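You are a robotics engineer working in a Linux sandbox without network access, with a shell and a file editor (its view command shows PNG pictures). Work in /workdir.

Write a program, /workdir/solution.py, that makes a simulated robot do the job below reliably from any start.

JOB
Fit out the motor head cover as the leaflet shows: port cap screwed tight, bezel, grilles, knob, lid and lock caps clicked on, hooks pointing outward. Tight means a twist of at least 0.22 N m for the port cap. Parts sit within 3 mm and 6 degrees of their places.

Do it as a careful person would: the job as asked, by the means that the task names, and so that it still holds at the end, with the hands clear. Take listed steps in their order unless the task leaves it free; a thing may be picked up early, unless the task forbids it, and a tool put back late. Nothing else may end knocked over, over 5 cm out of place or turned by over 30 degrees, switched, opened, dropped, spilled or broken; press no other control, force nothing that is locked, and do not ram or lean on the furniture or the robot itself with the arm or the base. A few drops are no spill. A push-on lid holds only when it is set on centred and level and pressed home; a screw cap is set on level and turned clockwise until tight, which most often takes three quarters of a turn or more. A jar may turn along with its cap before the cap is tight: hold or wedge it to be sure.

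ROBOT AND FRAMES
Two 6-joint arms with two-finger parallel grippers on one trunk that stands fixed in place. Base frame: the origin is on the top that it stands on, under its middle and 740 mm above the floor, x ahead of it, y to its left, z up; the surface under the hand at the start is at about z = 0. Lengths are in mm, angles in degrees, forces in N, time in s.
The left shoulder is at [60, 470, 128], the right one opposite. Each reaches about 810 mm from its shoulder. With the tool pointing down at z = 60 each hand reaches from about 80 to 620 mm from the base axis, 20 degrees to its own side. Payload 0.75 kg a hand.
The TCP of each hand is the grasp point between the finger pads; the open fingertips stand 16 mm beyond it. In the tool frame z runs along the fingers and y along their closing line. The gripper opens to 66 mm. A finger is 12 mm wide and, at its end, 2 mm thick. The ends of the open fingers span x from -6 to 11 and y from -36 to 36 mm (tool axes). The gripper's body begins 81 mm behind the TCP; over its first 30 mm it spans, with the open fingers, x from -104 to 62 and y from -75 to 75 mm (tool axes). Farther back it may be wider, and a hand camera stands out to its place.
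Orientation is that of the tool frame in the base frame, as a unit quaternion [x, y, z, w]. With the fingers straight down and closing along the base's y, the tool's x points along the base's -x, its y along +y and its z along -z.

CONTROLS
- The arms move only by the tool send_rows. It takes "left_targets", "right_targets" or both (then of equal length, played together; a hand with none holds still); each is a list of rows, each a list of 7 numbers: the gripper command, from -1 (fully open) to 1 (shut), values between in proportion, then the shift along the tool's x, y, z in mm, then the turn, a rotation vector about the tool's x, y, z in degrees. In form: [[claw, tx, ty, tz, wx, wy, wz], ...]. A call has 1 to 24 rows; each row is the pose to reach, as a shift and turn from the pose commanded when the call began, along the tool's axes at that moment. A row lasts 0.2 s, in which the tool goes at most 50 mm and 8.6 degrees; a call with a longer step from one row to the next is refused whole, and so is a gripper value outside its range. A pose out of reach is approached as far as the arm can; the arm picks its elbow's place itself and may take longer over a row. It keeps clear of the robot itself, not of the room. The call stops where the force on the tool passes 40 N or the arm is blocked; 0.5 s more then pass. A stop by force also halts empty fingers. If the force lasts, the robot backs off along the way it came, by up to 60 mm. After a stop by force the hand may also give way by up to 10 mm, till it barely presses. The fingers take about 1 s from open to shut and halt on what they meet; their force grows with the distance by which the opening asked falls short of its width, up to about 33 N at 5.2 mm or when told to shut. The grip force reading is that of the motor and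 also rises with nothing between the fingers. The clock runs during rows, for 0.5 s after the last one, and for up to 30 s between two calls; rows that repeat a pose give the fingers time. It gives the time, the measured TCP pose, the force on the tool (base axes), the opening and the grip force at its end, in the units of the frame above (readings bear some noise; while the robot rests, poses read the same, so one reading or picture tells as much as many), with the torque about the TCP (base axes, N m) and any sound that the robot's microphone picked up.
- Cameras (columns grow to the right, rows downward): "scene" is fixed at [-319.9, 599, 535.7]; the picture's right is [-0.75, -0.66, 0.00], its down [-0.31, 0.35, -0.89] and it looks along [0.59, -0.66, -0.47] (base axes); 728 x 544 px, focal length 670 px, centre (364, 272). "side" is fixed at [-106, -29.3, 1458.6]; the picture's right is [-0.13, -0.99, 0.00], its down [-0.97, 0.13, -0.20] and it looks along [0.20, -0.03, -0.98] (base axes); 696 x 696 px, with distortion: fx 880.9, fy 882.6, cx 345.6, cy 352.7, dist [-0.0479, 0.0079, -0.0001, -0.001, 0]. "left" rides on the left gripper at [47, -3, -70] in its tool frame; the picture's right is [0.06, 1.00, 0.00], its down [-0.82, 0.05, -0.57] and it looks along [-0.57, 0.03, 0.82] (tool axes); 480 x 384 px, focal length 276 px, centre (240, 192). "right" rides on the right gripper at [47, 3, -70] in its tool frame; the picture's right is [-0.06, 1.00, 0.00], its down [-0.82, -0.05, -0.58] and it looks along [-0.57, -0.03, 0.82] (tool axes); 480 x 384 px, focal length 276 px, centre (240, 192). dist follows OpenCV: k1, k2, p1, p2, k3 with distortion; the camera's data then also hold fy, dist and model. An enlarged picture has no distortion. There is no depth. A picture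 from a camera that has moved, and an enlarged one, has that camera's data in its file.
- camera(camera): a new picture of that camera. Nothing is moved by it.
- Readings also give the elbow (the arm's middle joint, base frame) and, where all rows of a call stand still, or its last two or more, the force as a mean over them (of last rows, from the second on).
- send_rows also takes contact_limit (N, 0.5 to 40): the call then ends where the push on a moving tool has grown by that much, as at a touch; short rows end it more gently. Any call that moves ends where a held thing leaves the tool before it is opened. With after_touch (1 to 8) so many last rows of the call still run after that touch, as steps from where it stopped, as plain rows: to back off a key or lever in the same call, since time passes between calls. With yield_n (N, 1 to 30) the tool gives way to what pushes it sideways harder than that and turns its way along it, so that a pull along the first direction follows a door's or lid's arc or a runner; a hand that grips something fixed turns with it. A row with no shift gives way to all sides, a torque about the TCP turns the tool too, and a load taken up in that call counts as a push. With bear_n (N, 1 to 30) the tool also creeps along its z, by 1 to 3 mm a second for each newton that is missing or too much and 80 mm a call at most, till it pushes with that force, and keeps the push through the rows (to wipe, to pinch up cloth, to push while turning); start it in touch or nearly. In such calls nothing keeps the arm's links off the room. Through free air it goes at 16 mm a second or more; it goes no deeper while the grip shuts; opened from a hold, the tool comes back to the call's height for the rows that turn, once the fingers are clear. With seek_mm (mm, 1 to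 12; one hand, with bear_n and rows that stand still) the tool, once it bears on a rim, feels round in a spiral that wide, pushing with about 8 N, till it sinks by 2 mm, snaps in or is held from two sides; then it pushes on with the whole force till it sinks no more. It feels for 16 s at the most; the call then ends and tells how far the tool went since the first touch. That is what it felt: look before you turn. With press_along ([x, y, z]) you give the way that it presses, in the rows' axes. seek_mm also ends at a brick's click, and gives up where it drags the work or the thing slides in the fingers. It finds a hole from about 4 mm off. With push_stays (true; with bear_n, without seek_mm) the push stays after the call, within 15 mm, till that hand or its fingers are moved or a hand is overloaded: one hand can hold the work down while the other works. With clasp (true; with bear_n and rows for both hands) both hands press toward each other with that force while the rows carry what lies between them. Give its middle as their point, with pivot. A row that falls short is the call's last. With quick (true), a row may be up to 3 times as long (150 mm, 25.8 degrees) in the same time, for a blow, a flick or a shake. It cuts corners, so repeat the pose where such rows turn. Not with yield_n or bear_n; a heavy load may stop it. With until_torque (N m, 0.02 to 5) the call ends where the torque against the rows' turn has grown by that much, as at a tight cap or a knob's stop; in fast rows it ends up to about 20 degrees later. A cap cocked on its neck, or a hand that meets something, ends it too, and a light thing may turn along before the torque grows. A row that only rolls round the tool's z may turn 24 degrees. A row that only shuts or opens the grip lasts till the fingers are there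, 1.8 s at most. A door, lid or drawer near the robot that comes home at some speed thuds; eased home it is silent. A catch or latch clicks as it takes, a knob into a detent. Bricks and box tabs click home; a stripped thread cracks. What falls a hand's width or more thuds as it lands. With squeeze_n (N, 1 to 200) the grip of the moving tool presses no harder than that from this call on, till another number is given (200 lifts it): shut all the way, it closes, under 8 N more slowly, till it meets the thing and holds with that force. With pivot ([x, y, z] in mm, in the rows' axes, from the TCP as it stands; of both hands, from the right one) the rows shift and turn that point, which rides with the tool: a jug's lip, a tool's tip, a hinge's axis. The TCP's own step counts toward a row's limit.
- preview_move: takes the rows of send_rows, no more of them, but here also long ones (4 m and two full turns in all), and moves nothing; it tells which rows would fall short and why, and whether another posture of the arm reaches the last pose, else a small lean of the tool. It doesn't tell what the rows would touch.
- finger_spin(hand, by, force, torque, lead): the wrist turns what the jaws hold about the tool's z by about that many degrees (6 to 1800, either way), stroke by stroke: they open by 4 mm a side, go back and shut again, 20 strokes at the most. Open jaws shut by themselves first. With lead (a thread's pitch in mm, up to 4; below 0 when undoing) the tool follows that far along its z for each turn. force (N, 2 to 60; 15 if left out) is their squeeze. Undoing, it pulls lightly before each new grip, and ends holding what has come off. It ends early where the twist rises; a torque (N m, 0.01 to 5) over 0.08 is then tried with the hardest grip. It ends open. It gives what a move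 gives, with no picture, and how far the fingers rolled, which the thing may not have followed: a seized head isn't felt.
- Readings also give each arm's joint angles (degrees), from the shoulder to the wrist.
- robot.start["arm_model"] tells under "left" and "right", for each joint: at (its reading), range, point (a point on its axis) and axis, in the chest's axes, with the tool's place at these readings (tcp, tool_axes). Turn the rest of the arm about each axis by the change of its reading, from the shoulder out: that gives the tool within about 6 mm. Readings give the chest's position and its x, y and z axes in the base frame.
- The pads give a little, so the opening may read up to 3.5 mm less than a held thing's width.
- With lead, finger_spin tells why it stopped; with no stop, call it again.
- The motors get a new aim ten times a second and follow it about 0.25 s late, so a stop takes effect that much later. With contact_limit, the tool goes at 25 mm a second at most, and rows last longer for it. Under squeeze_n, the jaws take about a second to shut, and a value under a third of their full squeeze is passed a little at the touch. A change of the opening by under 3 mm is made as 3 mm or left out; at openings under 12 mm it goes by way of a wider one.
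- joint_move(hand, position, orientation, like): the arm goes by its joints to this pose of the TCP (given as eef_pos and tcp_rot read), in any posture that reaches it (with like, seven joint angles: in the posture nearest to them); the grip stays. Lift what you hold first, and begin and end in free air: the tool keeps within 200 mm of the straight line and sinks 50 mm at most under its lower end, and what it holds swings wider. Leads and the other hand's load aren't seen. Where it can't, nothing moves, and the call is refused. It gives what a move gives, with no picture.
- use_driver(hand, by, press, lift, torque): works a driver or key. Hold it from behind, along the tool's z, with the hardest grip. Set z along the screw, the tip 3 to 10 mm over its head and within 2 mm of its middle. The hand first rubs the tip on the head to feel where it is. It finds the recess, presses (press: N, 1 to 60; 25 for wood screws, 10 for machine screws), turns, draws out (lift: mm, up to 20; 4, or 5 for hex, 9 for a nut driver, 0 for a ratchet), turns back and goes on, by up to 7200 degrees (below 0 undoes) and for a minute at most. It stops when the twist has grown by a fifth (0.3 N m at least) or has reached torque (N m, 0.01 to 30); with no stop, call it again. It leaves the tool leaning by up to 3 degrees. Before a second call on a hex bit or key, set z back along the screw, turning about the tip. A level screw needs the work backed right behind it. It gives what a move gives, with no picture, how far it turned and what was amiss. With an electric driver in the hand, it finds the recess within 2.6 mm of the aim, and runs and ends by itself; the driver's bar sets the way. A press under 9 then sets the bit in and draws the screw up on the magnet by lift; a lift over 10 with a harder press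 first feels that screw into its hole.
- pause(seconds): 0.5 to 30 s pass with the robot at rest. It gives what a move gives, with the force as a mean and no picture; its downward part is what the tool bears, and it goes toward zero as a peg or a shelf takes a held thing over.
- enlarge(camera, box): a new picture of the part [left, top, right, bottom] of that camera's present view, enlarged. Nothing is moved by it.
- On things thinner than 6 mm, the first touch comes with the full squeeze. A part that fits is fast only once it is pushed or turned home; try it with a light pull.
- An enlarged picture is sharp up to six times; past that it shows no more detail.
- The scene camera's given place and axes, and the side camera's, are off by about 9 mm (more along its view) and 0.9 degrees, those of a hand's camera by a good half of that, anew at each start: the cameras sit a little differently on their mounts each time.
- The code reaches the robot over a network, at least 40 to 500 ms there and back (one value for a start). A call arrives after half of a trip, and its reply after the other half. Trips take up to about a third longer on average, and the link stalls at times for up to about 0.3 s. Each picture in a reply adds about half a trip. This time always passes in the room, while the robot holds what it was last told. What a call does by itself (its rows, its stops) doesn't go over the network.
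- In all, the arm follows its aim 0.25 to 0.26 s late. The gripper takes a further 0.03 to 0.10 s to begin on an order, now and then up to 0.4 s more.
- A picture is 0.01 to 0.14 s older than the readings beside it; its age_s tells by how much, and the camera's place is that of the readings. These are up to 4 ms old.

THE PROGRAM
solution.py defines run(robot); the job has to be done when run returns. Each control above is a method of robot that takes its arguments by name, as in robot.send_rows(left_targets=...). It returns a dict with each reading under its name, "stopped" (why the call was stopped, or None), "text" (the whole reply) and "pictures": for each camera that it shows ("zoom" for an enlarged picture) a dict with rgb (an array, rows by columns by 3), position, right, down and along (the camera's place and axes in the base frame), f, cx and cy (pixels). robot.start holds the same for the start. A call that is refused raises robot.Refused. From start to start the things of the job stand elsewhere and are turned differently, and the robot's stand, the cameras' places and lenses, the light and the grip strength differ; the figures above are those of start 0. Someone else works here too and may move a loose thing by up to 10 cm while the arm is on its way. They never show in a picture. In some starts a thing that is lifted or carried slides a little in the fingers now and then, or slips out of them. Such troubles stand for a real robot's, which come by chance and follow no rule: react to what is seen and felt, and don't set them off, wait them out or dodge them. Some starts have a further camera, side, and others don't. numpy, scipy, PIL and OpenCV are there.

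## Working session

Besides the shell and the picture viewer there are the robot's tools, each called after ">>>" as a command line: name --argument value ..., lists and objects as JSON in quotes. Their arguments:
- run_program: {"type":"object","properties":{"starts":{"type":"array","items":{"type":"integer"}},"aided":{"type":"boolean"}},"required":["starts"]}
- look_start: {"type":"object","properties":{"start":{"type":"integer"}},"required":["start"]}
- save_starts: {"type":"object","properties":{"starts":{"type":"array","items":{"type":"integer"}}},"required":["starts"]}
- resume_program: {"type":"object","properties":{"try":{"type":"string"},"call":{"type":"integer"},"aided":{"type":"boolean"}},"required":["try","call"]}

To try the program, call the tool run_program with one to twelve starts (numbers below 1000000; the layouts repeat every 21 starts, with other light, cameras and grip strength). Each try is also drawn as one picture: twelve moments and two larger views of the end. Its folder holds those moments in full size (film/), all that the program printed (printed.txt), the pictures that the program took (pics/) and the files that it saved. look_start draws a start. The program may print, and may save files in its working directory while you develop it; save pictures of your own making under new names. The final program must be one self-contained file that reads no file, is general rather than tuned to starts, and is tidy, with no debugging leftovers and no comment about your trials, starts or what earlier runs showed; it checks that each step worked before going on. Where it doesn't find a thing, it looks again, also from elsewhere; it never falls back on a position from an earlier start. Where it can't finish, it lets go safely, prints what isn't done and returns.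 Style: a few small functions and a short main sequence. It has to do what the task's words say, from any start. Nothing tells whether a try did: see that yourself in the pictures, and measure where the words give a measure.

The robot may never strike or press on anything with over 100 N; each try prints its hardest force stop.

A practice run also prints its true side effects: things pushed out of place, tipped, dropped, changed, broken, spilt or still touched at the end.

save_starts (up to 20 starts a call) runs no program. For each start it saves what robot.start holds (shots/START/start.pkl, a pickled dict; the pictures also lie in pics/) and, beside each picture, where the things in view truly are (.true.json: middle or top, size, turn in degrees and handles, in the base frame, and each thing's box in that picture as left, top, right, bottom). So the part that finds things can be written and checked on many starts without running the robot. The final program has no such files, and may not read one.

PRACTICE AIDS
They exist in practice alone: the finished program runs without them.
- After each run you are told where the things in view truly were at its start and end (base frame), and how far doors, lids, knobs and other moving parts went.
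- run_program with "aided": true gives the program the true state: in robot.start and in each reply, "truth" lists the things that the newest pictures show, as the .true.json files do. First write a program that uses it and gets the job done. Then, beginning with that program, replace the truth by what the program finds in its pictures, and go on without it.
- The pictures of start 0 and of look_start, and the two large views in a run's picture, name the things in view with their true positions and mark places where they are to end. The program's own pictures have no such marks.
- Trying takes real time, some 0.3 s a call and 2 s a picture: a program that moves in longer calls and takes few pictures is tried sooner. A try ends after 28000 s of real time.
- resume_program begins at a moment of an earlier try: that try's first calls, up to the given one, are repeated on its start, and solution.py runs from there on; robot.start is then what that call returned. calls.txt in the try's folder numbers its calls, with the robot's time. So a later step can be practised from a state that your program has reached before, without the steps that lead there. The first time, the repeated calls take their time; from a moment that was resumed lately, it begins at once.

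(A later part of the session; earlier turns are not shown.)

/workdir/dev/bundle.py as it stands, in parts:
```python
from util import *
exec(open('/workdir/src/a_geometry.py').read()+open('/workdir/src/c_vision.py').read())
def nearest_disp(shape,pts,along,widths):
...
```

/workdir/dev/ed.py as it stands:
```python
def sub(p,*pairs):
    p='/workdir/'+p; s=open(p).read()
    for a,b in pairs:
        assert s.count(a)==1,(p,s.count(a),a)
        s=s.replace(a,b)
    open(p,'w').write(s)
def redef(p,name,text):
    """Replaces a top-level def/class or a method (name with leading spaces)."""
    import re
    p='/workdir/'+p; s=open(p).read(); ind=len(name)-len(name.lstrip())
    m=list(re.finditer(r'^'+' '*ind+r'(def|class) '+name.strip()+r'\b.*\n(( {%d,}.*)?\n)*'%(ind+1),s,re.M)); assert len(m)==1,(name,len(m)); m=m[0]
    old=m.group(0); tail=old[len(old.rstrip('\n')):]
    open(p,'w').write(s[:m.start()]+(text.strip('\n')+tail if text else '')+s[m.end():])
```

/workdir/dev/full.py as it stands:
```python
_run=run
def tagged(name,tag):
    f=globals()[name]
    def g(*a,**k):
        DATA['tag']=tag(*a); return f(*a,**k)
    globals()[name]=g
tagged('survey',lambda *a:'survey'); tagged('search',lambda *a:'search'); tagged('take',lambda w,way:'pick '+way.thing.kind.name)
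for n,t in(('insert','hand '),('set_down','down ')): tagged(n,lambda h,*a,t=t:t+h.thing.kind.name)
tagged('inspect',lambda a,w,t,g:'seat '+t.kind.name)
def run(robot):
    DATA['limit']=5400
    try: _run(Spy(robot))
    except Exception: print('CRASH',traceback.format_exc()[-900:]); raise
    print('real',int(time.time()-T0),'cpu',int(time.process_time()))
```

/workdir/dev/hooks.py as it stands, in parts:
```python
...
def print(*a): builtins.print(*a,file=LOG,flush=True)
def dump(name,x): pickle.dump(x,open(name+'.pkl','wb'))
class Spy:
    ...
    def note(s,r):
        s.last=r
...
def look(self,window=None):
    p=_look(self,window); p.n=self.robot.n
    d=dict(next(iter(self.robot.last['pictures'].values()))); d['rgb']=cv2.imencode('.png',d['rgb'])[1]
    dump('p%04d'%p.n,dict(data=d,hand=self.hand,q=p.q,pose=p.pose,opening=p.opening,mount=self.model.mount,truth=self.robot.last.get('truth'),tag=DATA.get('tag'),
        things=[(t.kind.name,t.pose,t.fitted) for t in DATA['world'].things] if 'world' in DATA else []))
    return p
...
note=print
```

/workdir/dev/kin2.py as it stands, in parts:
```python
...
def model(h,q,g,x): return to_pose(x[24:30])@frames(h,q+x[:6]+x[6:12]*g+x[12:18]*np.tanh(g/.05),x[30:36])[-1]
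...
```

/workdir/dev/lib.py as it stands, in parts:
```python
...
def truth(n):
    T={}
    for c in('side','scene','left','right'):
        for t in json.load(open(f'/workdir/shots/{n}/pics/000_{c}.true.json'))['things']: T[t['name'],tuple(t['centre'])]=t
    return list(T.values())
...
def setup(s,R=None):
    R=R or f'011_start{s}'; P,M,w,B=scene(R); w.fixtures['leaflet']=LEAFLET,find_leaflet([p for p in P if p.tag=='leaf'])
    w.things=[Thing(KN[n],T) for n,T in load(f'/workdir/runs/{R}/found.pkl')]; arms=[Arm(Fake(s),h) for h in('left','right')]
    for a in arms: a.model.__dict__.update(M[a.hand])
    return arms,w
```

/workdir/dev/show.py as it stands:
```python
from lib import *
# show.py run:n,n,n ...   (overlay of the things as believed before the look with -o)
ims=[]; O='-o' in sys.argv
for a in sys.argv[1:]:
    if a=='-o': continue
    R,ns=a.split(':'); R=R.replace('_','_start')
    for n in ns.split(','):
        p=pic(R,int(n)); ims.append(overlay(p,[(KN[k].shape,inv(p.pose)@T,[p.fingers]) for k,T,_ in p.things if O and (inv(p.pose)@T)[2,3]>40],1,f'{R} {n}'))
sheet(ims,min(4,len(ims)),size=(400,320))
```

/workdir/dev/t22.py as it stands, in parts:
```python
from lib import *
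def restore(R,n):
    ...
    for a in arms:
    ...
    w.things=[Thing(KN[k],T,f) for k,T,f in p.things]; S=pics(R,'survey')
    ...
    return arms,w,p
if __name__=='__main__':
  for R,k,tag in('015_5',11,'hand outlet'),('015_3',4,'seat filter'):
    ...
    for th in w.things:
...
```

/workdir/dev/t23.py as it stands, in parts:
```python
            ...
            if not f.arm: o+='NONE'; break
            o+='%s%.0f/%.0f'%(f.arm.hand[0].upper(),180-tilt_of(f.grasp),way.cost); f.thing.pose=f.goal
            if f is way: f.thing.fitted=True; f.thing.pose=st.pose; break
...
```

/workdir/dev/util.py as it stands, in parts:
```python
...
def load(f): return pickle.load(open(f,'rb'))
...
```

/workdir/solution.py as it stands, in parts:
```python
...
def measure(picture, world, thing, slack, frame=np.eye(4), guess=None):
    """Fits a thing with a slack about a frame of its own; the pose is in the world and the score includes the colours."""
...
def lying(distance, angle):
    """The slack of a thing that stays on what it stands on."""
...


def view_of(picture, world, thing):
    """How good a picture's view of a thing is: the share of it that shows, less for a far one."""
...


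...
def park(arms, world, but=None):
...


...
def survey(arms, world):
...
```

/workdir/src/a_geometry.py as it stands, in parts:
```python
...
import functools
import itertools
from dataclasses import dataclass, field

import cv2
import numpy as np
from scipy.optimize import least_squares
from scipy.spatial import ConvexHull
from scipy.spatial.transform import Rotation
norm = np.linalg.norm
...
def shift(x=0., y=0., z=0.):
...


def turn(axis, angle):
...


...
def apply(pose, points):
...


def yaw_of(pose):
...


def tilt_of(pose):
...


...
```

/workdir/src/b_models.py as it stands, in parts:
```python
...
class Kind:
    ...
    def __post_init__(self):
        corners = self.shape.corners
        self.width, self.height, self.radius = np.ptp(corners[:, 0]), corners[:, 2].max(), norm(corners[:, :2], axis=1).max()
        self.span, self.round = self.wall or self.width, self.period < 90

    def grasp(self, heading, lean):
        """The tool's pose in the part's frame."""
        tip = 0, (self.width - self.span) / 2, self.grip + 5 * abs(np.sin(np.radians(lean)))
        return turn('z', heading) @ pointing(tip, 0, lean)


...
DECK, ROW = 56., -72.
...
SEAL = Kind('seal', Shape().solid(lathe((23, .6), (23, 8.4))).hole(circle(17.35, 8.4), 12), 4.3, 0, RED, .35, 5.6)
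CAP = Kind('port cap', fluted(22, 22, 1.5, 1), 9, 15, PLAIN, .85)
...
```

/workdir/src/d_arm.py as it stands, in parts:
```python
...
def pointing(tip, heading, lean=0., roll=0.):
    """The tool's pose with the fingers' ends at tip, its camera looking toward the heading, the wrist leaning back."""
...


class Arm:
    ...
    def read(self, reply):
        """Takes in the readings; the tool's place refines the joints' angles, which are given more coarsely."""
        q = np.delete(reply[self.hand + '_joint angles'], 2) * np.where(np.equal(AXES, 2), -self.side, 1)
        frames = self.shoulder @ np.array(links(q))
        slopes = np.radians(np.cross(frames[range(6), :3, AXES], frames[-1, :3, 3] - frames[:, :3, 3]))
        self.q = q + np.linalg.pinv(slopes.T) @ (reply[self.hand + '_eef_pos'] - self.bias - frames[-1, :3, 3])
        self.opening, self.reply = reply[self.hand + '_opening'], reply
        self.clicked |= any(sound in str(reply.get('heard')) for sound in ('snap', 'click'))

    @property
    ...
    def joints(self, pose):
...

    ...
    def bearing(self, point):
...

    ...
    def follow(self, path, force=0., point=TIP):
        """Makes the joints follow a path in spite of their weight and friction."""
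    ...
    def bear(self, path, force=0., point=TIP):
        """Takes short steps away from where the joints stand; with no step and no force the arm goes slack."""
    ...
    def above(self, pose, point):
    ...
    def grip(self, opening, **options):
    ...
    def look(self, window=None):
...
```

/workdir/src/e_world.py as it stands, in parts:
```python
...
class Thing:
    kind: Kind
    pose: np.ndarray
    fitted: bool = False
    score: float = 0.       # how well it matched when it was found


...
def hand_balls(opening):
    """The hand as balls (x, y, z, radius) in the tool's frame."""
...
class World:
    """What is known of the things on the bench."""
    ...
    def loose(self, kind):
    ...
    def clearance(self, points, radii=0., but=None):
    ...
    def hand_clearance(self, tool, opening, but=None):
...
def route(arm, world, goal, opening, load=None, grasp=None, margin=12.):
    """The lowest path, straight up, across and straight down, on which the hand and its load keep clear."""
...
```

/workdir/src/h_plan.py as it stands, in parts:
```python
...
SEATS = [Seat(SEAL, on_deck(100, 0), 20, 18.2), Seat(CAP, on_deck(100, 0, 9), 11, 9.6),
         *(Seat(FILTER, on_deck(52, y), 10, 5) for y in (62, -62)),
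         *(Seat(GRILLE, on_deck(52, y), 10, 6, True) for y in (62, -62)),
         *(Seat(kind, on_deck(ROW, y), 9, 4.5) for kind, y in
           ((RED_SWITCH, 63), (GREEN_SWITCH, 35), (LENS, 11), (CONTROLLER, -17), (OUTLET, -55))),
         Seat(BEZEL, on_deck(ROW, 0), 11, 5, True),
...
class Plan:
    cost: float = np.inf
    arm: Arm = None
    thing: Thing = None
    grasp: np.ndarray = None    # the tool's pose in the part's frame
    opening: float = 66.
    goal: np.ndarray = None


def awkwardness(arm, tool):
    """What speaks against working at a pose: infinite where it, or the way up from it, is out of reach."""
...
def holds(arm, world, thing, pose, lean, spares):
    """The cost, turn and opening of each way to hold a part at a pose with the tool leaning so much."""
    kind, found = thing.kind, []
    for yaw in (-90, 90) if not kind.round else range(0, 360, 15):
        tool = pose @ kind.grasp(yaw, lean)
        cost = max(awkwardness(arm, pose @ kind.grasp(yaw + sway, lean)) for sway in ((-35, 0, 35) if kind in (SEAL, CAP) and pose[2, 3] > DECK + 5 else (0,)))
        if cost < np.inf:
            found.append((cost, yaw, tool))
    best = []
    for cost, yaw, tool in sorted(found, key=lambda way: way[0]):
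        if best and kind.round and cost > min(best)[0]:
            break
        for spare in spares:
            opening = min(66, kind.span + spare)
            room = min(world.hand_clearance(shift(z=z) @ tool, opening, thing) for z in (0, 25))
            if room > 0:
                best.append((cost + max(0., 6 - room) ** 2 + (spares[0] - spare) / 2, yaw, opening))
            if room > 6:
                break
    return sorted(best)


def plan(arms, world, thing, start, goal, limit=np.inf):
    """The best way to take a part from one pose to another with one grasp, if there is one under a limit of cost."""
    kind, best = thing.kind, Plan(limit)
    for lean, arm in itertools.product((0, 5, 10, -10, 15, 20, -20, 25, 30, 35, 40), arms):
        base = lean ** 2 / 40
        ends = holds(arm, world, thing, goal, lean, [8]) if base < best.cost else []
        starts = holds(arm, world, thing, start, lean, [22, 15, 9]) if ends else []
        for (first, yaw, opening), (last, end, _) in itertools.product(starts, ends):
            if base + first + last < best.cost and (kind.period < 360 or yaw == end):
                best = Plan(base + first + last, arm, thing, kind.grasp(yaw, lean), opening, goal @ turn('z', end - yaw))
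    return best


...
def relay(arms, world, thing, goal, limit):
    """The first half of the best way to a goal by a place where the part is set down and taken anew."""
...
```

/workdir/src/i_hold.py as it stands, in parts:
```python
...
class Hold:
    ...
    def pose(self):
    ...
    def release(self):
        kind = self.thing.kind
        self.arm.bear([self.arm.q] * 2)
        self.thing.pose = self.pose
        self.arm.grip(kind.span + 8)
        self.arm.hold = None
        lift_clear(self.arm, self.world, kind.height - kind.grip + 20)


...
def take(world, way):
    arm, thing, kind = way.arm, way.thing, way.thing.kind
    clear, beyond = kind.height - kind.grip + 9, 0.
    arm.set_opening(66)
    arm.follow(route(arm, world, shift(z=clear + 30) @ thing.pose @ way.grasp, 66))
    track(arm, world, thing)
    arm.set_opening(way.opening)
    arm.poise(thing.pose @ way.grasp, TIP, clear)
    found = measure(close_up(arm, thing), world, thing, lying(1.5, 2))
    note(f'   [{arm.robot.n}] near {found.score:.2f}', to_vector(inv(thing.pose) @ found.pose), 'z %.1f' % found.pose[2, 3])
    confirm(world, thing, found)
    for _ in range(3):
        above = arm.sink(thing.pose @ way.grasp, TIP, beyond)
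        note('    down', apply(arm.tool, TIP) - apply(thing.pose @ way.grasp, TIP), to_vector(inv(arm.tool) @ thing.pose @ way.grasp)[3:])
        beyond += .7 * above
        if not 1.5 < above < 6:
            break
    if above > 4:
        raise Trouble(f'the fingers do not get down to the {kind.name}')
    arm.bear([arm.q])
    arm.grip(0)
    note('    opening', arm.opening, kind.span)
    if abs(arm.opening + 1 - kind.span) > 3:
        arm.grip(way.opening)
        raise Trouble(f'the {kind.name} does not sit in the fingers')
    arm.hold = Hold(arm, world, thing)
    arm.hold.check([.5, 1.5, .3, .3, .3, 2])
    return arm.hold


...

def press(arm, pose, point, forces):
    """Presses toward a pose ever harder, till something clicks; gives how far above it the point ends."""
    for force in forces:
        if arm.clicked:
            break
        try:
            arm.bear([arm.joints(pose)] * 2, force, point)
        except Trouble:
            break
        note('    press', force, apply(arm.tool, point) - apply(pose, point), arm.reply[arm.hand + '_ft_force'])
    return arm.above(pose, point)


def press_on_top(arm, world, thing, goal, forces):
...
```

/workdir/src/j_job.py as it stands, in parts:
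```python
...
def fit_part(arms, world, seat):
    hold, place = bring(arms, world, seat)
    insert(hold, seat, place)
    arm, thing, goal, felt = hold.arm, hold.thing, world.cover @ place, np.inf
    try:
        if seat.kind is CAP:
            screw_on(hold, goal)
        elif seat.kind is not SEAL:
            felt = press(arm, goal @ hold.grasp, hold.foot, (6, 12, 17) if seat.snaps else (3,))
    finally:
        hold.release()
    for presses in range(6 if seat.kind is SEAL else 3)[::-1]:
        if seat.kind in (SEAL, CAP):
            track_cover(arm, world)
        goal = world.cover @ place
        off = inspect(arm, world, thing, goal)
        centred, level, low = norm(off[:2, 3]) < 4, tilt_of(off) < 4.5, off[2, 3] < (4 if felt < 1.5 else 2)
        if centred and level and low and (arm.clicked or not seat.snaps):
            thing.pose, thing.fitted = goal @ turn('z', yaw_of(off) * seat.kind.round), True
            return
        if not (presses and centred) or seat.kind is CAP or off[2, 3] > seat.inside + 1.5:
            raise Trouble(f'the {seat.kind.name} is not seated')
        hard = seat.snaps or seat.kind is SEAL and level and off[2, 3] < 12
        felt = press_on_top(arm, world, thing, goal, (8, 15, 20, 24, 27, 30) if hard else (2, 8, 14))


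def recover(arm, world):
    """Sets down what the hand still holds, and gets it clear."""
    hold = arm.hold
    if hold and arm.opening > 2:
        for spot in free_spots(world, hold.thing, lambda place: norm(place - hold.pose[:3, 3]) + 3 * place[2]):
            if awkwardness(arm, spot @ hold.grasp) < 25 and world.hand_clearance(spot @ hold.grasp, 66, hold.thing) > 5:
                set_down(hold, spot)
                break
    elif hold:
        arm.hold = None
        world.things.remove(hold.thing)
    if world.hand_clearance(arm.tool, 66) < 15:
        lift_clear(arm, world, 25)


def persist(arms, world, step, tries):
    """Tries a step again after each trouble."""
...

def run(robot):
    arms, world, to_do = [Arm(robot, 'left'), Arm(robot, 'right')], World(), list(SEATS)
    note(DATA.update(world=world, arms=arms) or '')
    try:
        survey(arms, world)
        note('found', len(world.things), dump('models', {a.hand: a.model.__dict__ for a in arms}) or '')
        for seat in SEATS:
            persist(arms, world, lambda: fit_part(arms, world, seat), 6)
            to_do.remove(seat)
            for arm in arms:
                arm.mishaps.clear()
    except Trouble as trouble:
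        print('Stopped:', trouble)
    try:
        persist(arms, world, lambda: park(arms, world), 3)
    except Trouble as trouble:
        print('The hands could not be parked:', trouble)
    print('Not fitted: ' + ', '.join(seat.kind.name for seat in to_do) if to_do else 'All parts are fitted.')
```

```bash
cd /workdir/dev && for r in 022_2 022_3 022_4 022_14 022_16 021_2 021_3 021_5 021_16; do echo "-- $r"; sed '/^== port/q' ../runs/${r/_/_start}/log.txt | grep -E "stir|SEAT seal|touch|press" | sed 's/  */ /g; s/SEAT seal False/S/' | cut -c1-70 | head -12 | tr '\n' ';' | cut -c1-760; echo; done
```

```text
-- 022_2
 stir 0.0 [ 0.77 -0.52 19.27 -0.12 -0.23 0.1 ]; stir 0.9 [ 0.77 -0.46 19.18 -0.13 -0.24 0. ]; stir 0.0 [-0.54 -0.25 17.88 -0.19 0.12 0. ]; [115] S [-0.4 0.41 17.93 4.16 -1.74 0.96]; touch [ 0.19 -0.34 19.84] 38.5 lean 5 [ 0.01 -0.08]; press 2 [ 1.16 0.15 10.69] [0.3, 0.7, 9.1]; press 8 [ 1.45 -0.05 9.69] [-2.6, -5.6, 21.1]; press 14 [ 1.5 -0.05 9.29] [-1.5, -4.1, 26.4]; [126] S [ 0.61 -0.06 5.39 2.07 4.99 2.25]; touch [0.7 0.45 9.05] 38.2 lean 5 [ 0.01 -0.09]; press 2 [1.11 1.07 7.12] [0.9, 0.9, 15.9]; press 8 [1.12 1.05 6.87] [1.1, 1.5, 20.7];

-- 022_3
 stir 0.0 [-0.05 -0.16 18.23 0.35 -0.34 -0.34]; stir 0.9 [-0.54 -0.41 17.41 -0.14 0.29 -0.04]; [133] S [-0.3 -0.2 17.78 0.03 -0.37 -0.06]; touch [ 0.41 -1.42 18.96] 37.6 lean 10 [-0.01 -0. ]; press 2 [ 1.22 -2.58 12.61] [-0.5, 1.3, 15.5]; press 8 [ 1.21 -2.68 12.31] [-4.6, 4.3, 20.4]; press 14 [ 1.23 -2.59 12.11] [2.3, -2.0, 31.7]; [144] S [ 0.51 0.33 11.45 5.32 -9.99 -0.44]; touch [ 0.49 -0.88 14.1 ] 37.6 lean 5 [ 0.01 -0.2 ]; press 2 [ 0.28 -0.04 0.69] [3.0, -3.9, 8.2]; press 8 [0.28 0.06 0.59] [3.4, -4.9, 16.5]; press 14 [ 0.33 -0.03 0.5 ] [-1.8, 1.7, 20.3];

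-- 022_4
 stir 0.0 [-1.01 0.05 18.57 0.54 0.34 -0.18]; stir 0.9 [-0.41 -0.55 18.07 -0.22 0.1 -0.1 ]; [132] S [ 0.26 0.08 18.36 -0.19 0.1 0.25]; touch [-0.11 -0.25 18.91] 37.8 lean 10 [ 0. -0.]; press 2 [ 0.32 -1.73 15.05] [-0.9, 0.2, 18.1]; press 8 [ 0.32 -1.65 14.85] [-6.4, 5.9, 20.4]; press 14 [ 0.34 -1.67 14.57] [0.8, -0.1, 31.1]; [143] S [ 0.15 0.32 13.54 7.91 -5.04 0.41]; touch [-0.26 0.21 16.01] 37.8 lean 5 [ 0.01 -0.16]; press 2 [-0.26 0.27 0.35] [4.5, -5.0, 11.6]; press 8 [-0.25 0.25 0.24] [4.0, -5.6, 16.6]; press 14 [-0.37 0.33 0.13] [-2.7, 3.7, 17.5];

-- 022_14
 stir 0.0 [ 0.24 0.03 18.17 -0.21 0.21 0.06]; [115] S [-0.15 0.17 18.54 -0.12 0.59 -0.37]; touch [ 0.72 0.12 18.69] 37.8 lean 0 [-0.01 0.01]; press 2 [1.45 0.58 6.03] [0.4, 1.1, 9.6]; press 8 [1.49 0.26 0.37] [-0.3, -0.8, 11.4]; press 14 [1.48 0.35 0.18] [2.3, 1.3, 18.2]; [126] S [-0.41 -0.11 0.35 -0.19 -0.69 -0.13];

-- 022_16
 stir 0.0 [-0.16 -0.11 19.11 -0.29 -0.03 0.03]; stir 0.9 [-0.12 -0.12 19.02 -0.04 -0.06 -0.14]; stir 0.0 [-0.18 0.22 17.57 0. 0.08 -0.38]; [121] S [-1.72 0.21 18.76 -2.7 2.18 -0.97]; touch [ 1. 0.09 19.27] 37.6 lean 10 [0.01 0.06]; press 2 [0.21 0.85 6.28] [-1.2, -1.5, 10.0]; press 8 [0.37 0.61 4.19] [-0.4, 1.0, 15.2]; press 14 [0.08 1.22 0.59] [0.1, 0.9, 18.5]; [132] S [ 0.16 0.34 0.01 0.17 -0.01 -0.26];

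-- 021_2
 stir 0.0 [-0.42 -0.25 18.13 0.08 0.28 0.27]; S [-0.94 0.18 18.68 0.23 1.24 0.47]; touch [ 0.41 0.3 19.16] 38.2; press 2 [0.84 0.78 7.07] [0.5, 1.7, 11.5]; press 8 [0.41 0.07 0.52] [-0.2, -0.4, 14.1]; press 14 [0.48 0.03 0.43] [-2.5, -2.9, 21.7]; S [-0.88 -0.49 0.17 1.43 -0.54 0.23];

-- 021_3
 stir 0.0 [-0.05 -0.22 17.71 -0.27 0.12 0.09]; S [-0.38 -0.54 17.07 0.89 1.25 1.9 ]; touch [ 0.43 -0.18 18.4 ] 37.9; press 2 [ 0.12 -0.21 10.21] [-5.2, -9.5, 6.1]; press 8 [-0.01 -0.52 5.6 ] [-5.3, -7.9, 12.6]; press 14 [-0.28 -0.52 4.51] [4.5, 6.4, 23.4]; S [-0.07 -0.06 1.79 0.2 -0.72 1.61];

-- 021_5
 stir 0.0 [ 1.2 0.59 19.31 0.63 -0.57 0.22]; stir 0.0 [-0.08 0.1 18.04 0.11 -0.07 0.26]; S [ 0.05 0.69 18.52 0.5 0.45 0.2 ]; touch [ 0.31 0. 18.15] 37.4; press 2 [ 0.26 -0.11 17.85] [3.9, 4.5, 13.4]; press 8 [0.21 0.18 5.06] [1.3, 1.4, 16.4]; press 14 [ 0.03 -0.29 -0.24] [4.9, 4.3, 21.4]; S [-0.55 0.59 0.28 0.03 0.11 -1.8 ];

-- 021_16
 stir 0.0 [ 0.63 -0.56 18.47 0.33 -0.37 0.12]; stir 0.9 [ 0.74 -0.55 18.19 -0.11 -0.02 0.01]; S [ 0.45 -0.21 18.57 -0.95 2.41 1.22]; touch [-0.19 -0.03 19.68] 38.1; press 2 [-0.36 0.37 9.12] [0.3, 3.7, 14.5]; press 8 [-1.12 0.05 0.71] [2.2, 2.0, 12.8]; press 14 [-1.13 0.03 0.6 ] [0.9, 1.5, 20.5]; S [ 1.35 -0.4 0.35 -0.1 0.02 1.34];
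```

```bash
cd /workdir/dev && export PYTHONPATH=.:$PYTHONPATH; python3 show.py 022_5:106,116,127,138
```

```text
(no output)
```

View /workdir/pics/m.png

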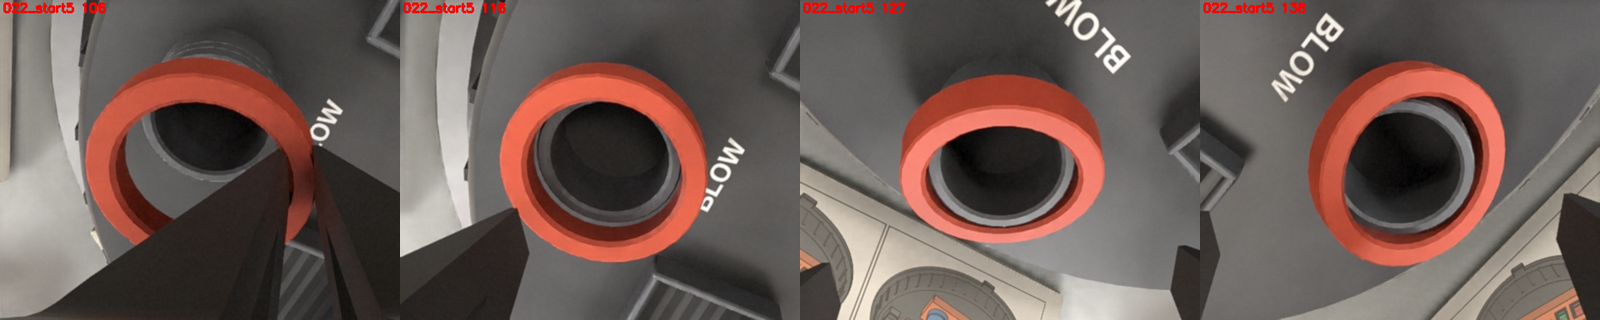

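```bash
cd /workdir/dev && cat ed.py && cat > /tmp/e5.py <<'E'
from ed import *
sub('../src/b_models.py',
("""        self.width, self.height, self.radius = np.ptp(corners[:, 0]), corners[:, 2].max(), norm(corners[:, :2], axis=1).max()
        self.span, self.round = self.wall or self.width, self.period < 90
""","""        (self.width, self.depth, _), self.height = np.ptp(corners, axis=0), corners[:, 2].max()
        self.radius, self.round = norm(corners[:, :2], axis=1).max(), self.period < 90
        self.spans = dict.fromkeys(range(0, 360, 15) if self.round else (90, 270), self.wall or self.width)
        if self.period == 180 and self.depth < 57:
            self.spans.update(dict.fromkeys((0, 180), self.depth))
"""),
("tip = 0, (self.width - self.span) / 2,","tip = 0, (self.width - self.wall) / 2 * (self.wall > 0),"))
sub('../src/h_plan.py',
("""    opening: float = 66.
""","""    span: float = 0.            # the part's size between the fingers
    opening: float = 66.
"""),
("""    for yaw in (-90, 90) if not kind.round else range(0, 360, 15):
        tool = pose @ kind.grasp(yaw, lean)
        cost = max(awkwardness(arm, pose @ kind.grasp(yaw + sway, lean)) for sway in ((-35, 0, 35) if kind in (SEAL, CAP) and pose[2, 3] > DECK + 5 else (0,)))
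        if cost < np.inf:
            found.append((cost, yaw, tool))
""","""    sways = (-35, 0, 35) if kind in (SEAL, CAP) and pose[2, 3] > DECK + 5 else (0,)
    for yaw in kind.spans:
        cost = max(awkwardness(arm, pose @ kind.grasp(yaw + sway, lean)) for sway in sways)
        if cost < np.inf:
            found.append((cost + 10 * (yaw % 180 == 0 and not kind.round), yaw, pose @ kind.grasp(yaw, lean)))
"""),
("""            opening = min(66, kind.span + spare)
            room = min(world.hand_clearance(shift(z=z) @ tool, opening, thing) for z in (0, 25))
""","""            opening = min(66, kind.spans[yaw] + spare)
            room = min(world.hand_clearance(shift(z=z) @ tool, width, thing)
                       for z, width in ((0, opening), (25, opening), (-4, 0))[:2 if kind.wall else 3])
"""),
("(kind.period < 360 or yaw == end)","(end - yaw) % (kind.period or 1) == 0"),
("""                best = Plan(base + first + last, arm, thing, kind.grasp(yaw, lean), opening, goal @ turn('z', end - yaw))
""","""                best = Plan(base + first + last, arm, thing, kind.grasp(yaw, lean), kind.spans[yaw], opening,
                            goal @ turn('z', end - yaw))
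"""))
sub('../src/i_hold.py',
("self.arm.grip(kind.span + 8)","self.arm.grip(self.arm.opening + 9)"),
("arm.opening, kind.span)","arm.opening, way.span)"),("abs(arm.opening + 1 - kind.span)","abs(arm.opening + 1 - way.span)"))
redef('../src/i_hold.py','press','''def press(arm, pose, point, forces):
    """Presses toward a pose, harder whenever nothing gives, till it clicks; gives how far above it the point ends."""
    for force in forces:
        height = np.inf
        while -2 < arm.above(pose, point) < height - 1 and not arm.clicked:
            height = arm.above(pose, point)
            try:
                arm.bear([arm.joints(shift(z=max(0, height - step)) @ pose) for step in (2, 4)], force, point)
            except Trouble:
                return height
            note('    press', force, apply(arm.tool, point) - apply(pose, point), arm.reply[arm.hand + '_ft_force'])
    return arm.above(pose, point)
''')
E
PYTHONPATH=.:$PYTHONPATH python3 /tmp/e5.py; grep -n "span" ../src/*.py | grep -v spans | cut -c1-140; cat util.py | head -20 | cut -c1-200; python3 -c "
import json;d=json.load(open('/workdir/shots/3/pics/000_scene.true.json'));print(d.keys(), d['things'][0])"
```

```text
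def sub(p,*pairs):
    p='/workdir/'+p; s=open(p).read()
    for a,b in pairs:
        assert s.count(a)==1,(p,s.count(a),a)
        s=s.replace(a,b)
    open(p,'w').write(s)
def redef(p,name,text):
    """Replaces a top-level def/class or a method (name with leading spaces)."""
    import re
    p='/workdir/'+p; s=open(p).read(); ind=len(name)-len(name.lstrip())
    m=list(re.finditer(r'^'+' '*ind+r'(def|class) '+name.strip()+r'\b.*\n(( {%d,}.*)?\n)*'%(ind+1),s,re.M)); assert len(m)==1,(name,len(m)); m=m[0]
    old=m.group(0); tail=old[len(old.rstrip('\n')):]
    open(p,'w').write(s[:m.start()]+(text.strip('\n')+tail if text else '')+s[m.end():])
../src/b_models.py:99:        self.span, self.round = self.wall or self.width, self.period < 90
../src/b_models.py:103:        tip = 0, (self.width - self.span) / 2, self.grip + 5 * abs(np.sin(np.radians(lean)))
../src/h_plan.py:63:            opening = min(66, kind.span + spare)
../src/i_hold.py:94:        self.arm.grip(kind.span + 8)
../src/i_hold.py:150:    note('    opening', arm.opening, kind.span)
../src/i_hold.py:151:    if abs(arm.opening + 1 - kind.span) > 3:
import sys,glob,pickle,json,time
import numpy as np, cv2
from PIL import Image
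np.set_printoptions(precision=2,suppress=True,linewidth=200)
def load(f): return pickle.load(open(f,'rb'))
def sheet(ims,cols,out='/workdir/pics/m.png',size=(480,384)):
    W=Image.new('RGB',(size[0]*cols,size[1]*((len(ims)+cols-1)//cols)))
    for i,m in enumerate(ims): W.paste(Image.fromarray(m).resize(size,Image.LANCZOS),((i%cols)*size[0],(i//cols)*size[1]))
    W.save(out)
def source(): return ''.join(open(f).read() for f in sorted(glob.glob('/workdir/src/[a-y]_*.py')))
dict_keys(['time_s', 'things']) {'name': 'red rocker switch', 'centre': [224.0, 254.0, 14.0], 'size': [20.0, 28.0, 27.0], 'yaw': -68.0, 'tilt': 0, 'foot_top_z': [0.0, 27.0], 'box': [380, 344, 405, 371]}Traceback (most recent call last):
  File "/tmp/e5.py", line 2, in <module>
    sub('../src/b_models.py',
    ~~~^^^^^^^^^^^^^^^^^^^^^^
    ("""        self.width, self.height, self.radius = np.ptp(corners[:, 0]), corners[:, 2].max(), norm(corners[:, :2], axis=1).max()
    ^^^^^^^^^^^^^^^^^^^^^^^^^^^^^^^^^^^^^^^^^^^^^^^^^^^^^^^^^^^^^^^^^^^^^^^^^^^^^^^^^^^^^^^^^^^^^^^^^^^^^^^^^^^^^^^^^^^^^^^^^^^^^^^^^
    ...<6 lines>...
    """),
    ^^^^^
    ("tip = 0, (self.width - self.span) / 2,","tip = 0, (self.width - self.wall) / 2 * (self.wall > 0),"))
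    ^^^^^^^^^^^^^^^^^^^^^^^^^^^^^^^^^^^^^^^^^^^^^^^^^^^^^^^^^^^^^^^^^^^^^^^^^^^^^^^^^^^^^^^^^^^^^^^^^^^^^^
  File "/workdir/dev/ed.py", line 2, in sub
    p='/workdir/'+p; s=open(p).read()
                       ~~~~^^^
FileNotFoundError: [Errno 2] No such file or directory: '/workdir/../src/b_models.py'
```

```bash
cd /workdir/dev && export PYTHONPATH=.:$PYTHONPATH && python3 - <<'E'
s=open('/tmp/e5.py').read().replace("'../src/","'src/")
a='''            room = min(world.hand_clearance(shift(z=z) @ tool, width, thing)
                       for z, width in ((0, opening), (25, opening), (-4, 0))[:2 if kind.wall else 3])
'''
b='''            room = min(between, *(world.hand_clearance(shift(z=z) @ tool, opening, thing) for z in (0, 25)))
'''
assert a in s
s=s.replace(a,b)
s+='''
sub('src/h_plan.py',("""        for spare in spares:
""","""        shut = apply(shift(z=-4) @ tool, hand_balls(0)[:, :3])
        between = world.clearance(shut[shut[:, 2] > pose[2, 3] + kind.height + 10], 0, thing)
        for spare in spares:
"""))
'''
exec(s)
E
grep -n "span" ../src/*.py | grep -v spans | cut -c1-140
cat > t24.py <<'E'
from t22 import *
# planner dry run on the true layouts with nominal arms
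def layout(s):
    T=truth(s); return T
def dry(arms,w):
    out=[]
    for st in SEATS:
        goal=shift(z=st.inside)@st.pose; o=st.kind.name[:3]+':'
        if not w.loose(st.kind): w.things.append(Thing(st.kind,st.pose,True)); continue
        for rep in range(2):
            ths=w.loose(st.kind); way=min([Plan(),*(plan(arms,w,t,t.pose,goal) for t in ths)],key=lambda x:x.cost)
            rel=[relay(arms,w,t,goal,min(way.cost-20,150)) for t in ths if way.cost>40 and not rep]; f=min([way,*(r for r in rel if r.arm)],key=lambda x:x.cost)
            if not f.arm: o+='NONE'; ths[0].fitted=True; ths[0].pose=st.pose; break
            o+='%s%.0f/%.0f'%(f.arm.hand[0].upper(),180-tilt_of(f.grasp),f.cost); f.thing.pose=f.goal
            if f is way: f.thing.fitted=True; f.thing.pose=st.pose; break
            o+='>'
        if f.cost>22 or '>' in o or 'loc' in o: out.append(o)
    return out
if __name__=='__main__':
  for a in sys.argv[1:]:
    t0=time.time()
    if '_' in a:
        n=int(sorted(f for f in glob.glob(f'/workdir/runs/{a.replace("_","_start")}/p0[01]*.pkl') if load(f)['tag']!='survey')[0][-8:-4]); arms,w,p=restore(a,n)
    else: arms,w=setup(int(a))
    print(a,*dry(arms,w),'%.0fs'%(time.time()-t0),flush=True)
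E
(python3 t24.py 022_2 022_3 022_4 022_5 022_14 022_16 0 > /tmp/a.txt 2>&1 &  python3 t24.py 6 7 10 12 13 18 > /tmp/b.txt 2>&1; wait); cat /tmp/a.txt /tmp/b.txt | cut -c1-250
```

```text
../src/h_plan.py:36:    span: float = 0.            # the part's size between the fingers
../src/i_hold.py:150:    note('    opening', arm.opening, way.span)
../src/i_hold.py:151:    if abs(arm.opening + 1 - way.span) > 3:
022_2 sea:R10/24 loc:R10/18 loc:R10/10 8s
022_3 sea:R10/17>L10/15 por:R0/9>L10/9 fil:L30/39 gri:R5/7>L0/4 loc:R0/11>L10/10 loc:R10/10 hoo:R0/6>L0/4 49s
022_4 sea:R0/15>L10/14 por:R0/9>L10/8 fil:L25/26 gri:R0/6>L0/4 loc:R0/12>L10/11 loc:R10/11 hoo:R5/7>L0/4 47s
022_5 out:L15/23 bez:L10/34 loc:R0/10>L10/10 loc:R10/10 hoo:R20/25 26s
022_14 fil:R20/36>R0/4 out:L20/35 lid:L25/30 han:L20/29 loc:R10/7 loc:R10/10 27s
022_16 sea:R20/37 loc:R0/10>L10/9 loc:R15/11 hoo:R20/24 26s
0 gri:R10/28 red:R10/32 out:L20/33 lid:L25/30 han:L20/28 loc:R10/8 loc:R10/10 7s
6 sea:R10/23 loc:R0/10>L10/9 loc:R10/11 hoo:R20/24 27s
7 out:L20/25 han:L15/22 loc:R0/10>L10/9 loc:R10/12 hoo:R20/26 25s
10 sea:R10/27 out:L15/23 loc:R5/11>L10/10 loc:R10/10 hoo:R20/25 27s
12 loc:R0/14>L15/14 loc:R10/10 hoo:R25/30 34s
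13 sea:R10/26 out:L20/25 loc:R0/10>L10/10 loc:R10/11 hoo:R20/23 26s
18 sea:R20/26>L10/16 por:R0/11>L10/10 fil:L25/30 gri:L25/39 con:L20/24 loc:R0/11>L10/10 loc:R10/9 hoo:R0/7>L0/4 42s
```

```bash
cd /workdir/dev && export PYTHONPATH=.:$PYTHONPATH && cat > /tmp/e6.py <<'E'
from ed import *
sub('src/d_arm.py',("""        self.clicked |= any(sound in str(reply.get('heard')) for sound in ('snap', 'click'))
""","""        for sound in re.findall('snap|click|pop', str(reply.get('heard'))):
            self.clicked = sound != 'pop'
"""))
sub('src/a_geometry.py',("import itertools\n","import itertools\nimport re\n"),("from scipy.optimize import least_squares\n",""))
sub('src/e_world.py',("    fitted: bool = False\n","    fitted: object = None   # the seat that it is in\n"))
sub('src/j_job.py',("yaw_of(off) * seat.kind.round), True","yaw_of(off) * seat.kind.round), seat"),
("or off[2, 3] > seat.inside + 1.5:","or off[2, 3] > seat.inside + 1.5 or tilt_of(off) > 15:"),
("def recover(",'''def review(arms, world):
    """Looks the cover over from both sides; a part that has left its seat counts as missing again."""
    pictures = []
    for arm, x in itertools.product(arms[::-1], (-50, 40)):
        tip = np.array([x, 90 * arm.side, 145])
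        park(arms, world, but=arm)
        arm.follow(route(arm, world, pointing(tip, arm.bearing(tip), 25), 66))
        pictures.append(arm.look())
    for thing in [thing for thing in world.things if thing.fitted]:
        scores = [measure(picture, world, thing, lying(1.5, 2)).score for picture in pictures
                  if view_of(picture, world, thing) > .3]
        note('   review', thing.kind.name, np.array(scores))
        if max(scores, default=1) < .18:
            world.things.remove(thing)


def empty_seats(world):
    return [seat for seat in SEATS if all(thing.fitted is not seat for thing in world.things)]


def recover('''))
redef('src/j_job.py','persist','''def persist(arms, world, step, *arguments):
    """Tries a step again after each trouble, six times at the most."""
    for arm in arms:
        arm.mishaps.clear()
    for left in range(6)[::-1]:
        try:
            for arm in arms:
                recover(arm, world)
            return step(arms, world, *arguments)
        except Trouble as trouble:
            note('TROUBLE', str(trouble)[:200])
            if not left:
                raise
''')
redef('src/j_job.py','run','''def run(robot):
    arms, world = [Arm(robot, 'left'), Arm(robot, 'right')], World()
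    note(DATA.update(world=world, arms=arms) or '')
    try:
        survey(arms, world)
        note('found', len(world.things), dump('models', {a.hand: a.model.__dict__ for a in arms}) or '')
        for _ in range(3):
            for seat in empty_seats(world):
                persist(arms, world, fit_part, seat)
            persist(arms, world, review)
            if not empty_seats(world):
                break
    except Trouble as trouble:
        print('Stopped:', trouble)
    try:
        persist(arms, world, park)
    except Trouble as trouble:
        print('The hands could not be parked:', trouble)
    missing = ', '.join(seat.kind.name for seat in empty_seats(world))
    print('Not fitted: ' + missing if missing else 'All parts are fitted.')
''')
sub('dev/hooks.py',("t.pose,t.fitted)","t.pose,bool(t.fitted))"))
sub('dev/full.py',("tagged('search',","tagged('review',lambda *a:'review'); tagged('search',"),("5400","7200"))
E
python3 /tmp/e6.py && cd .. && python3 dev/build.py hooks full && python3 -m pyflakes solution.py 2>/dev/null | head; cd dev; python3 -c "import lib"
```

```text
(no output)
```

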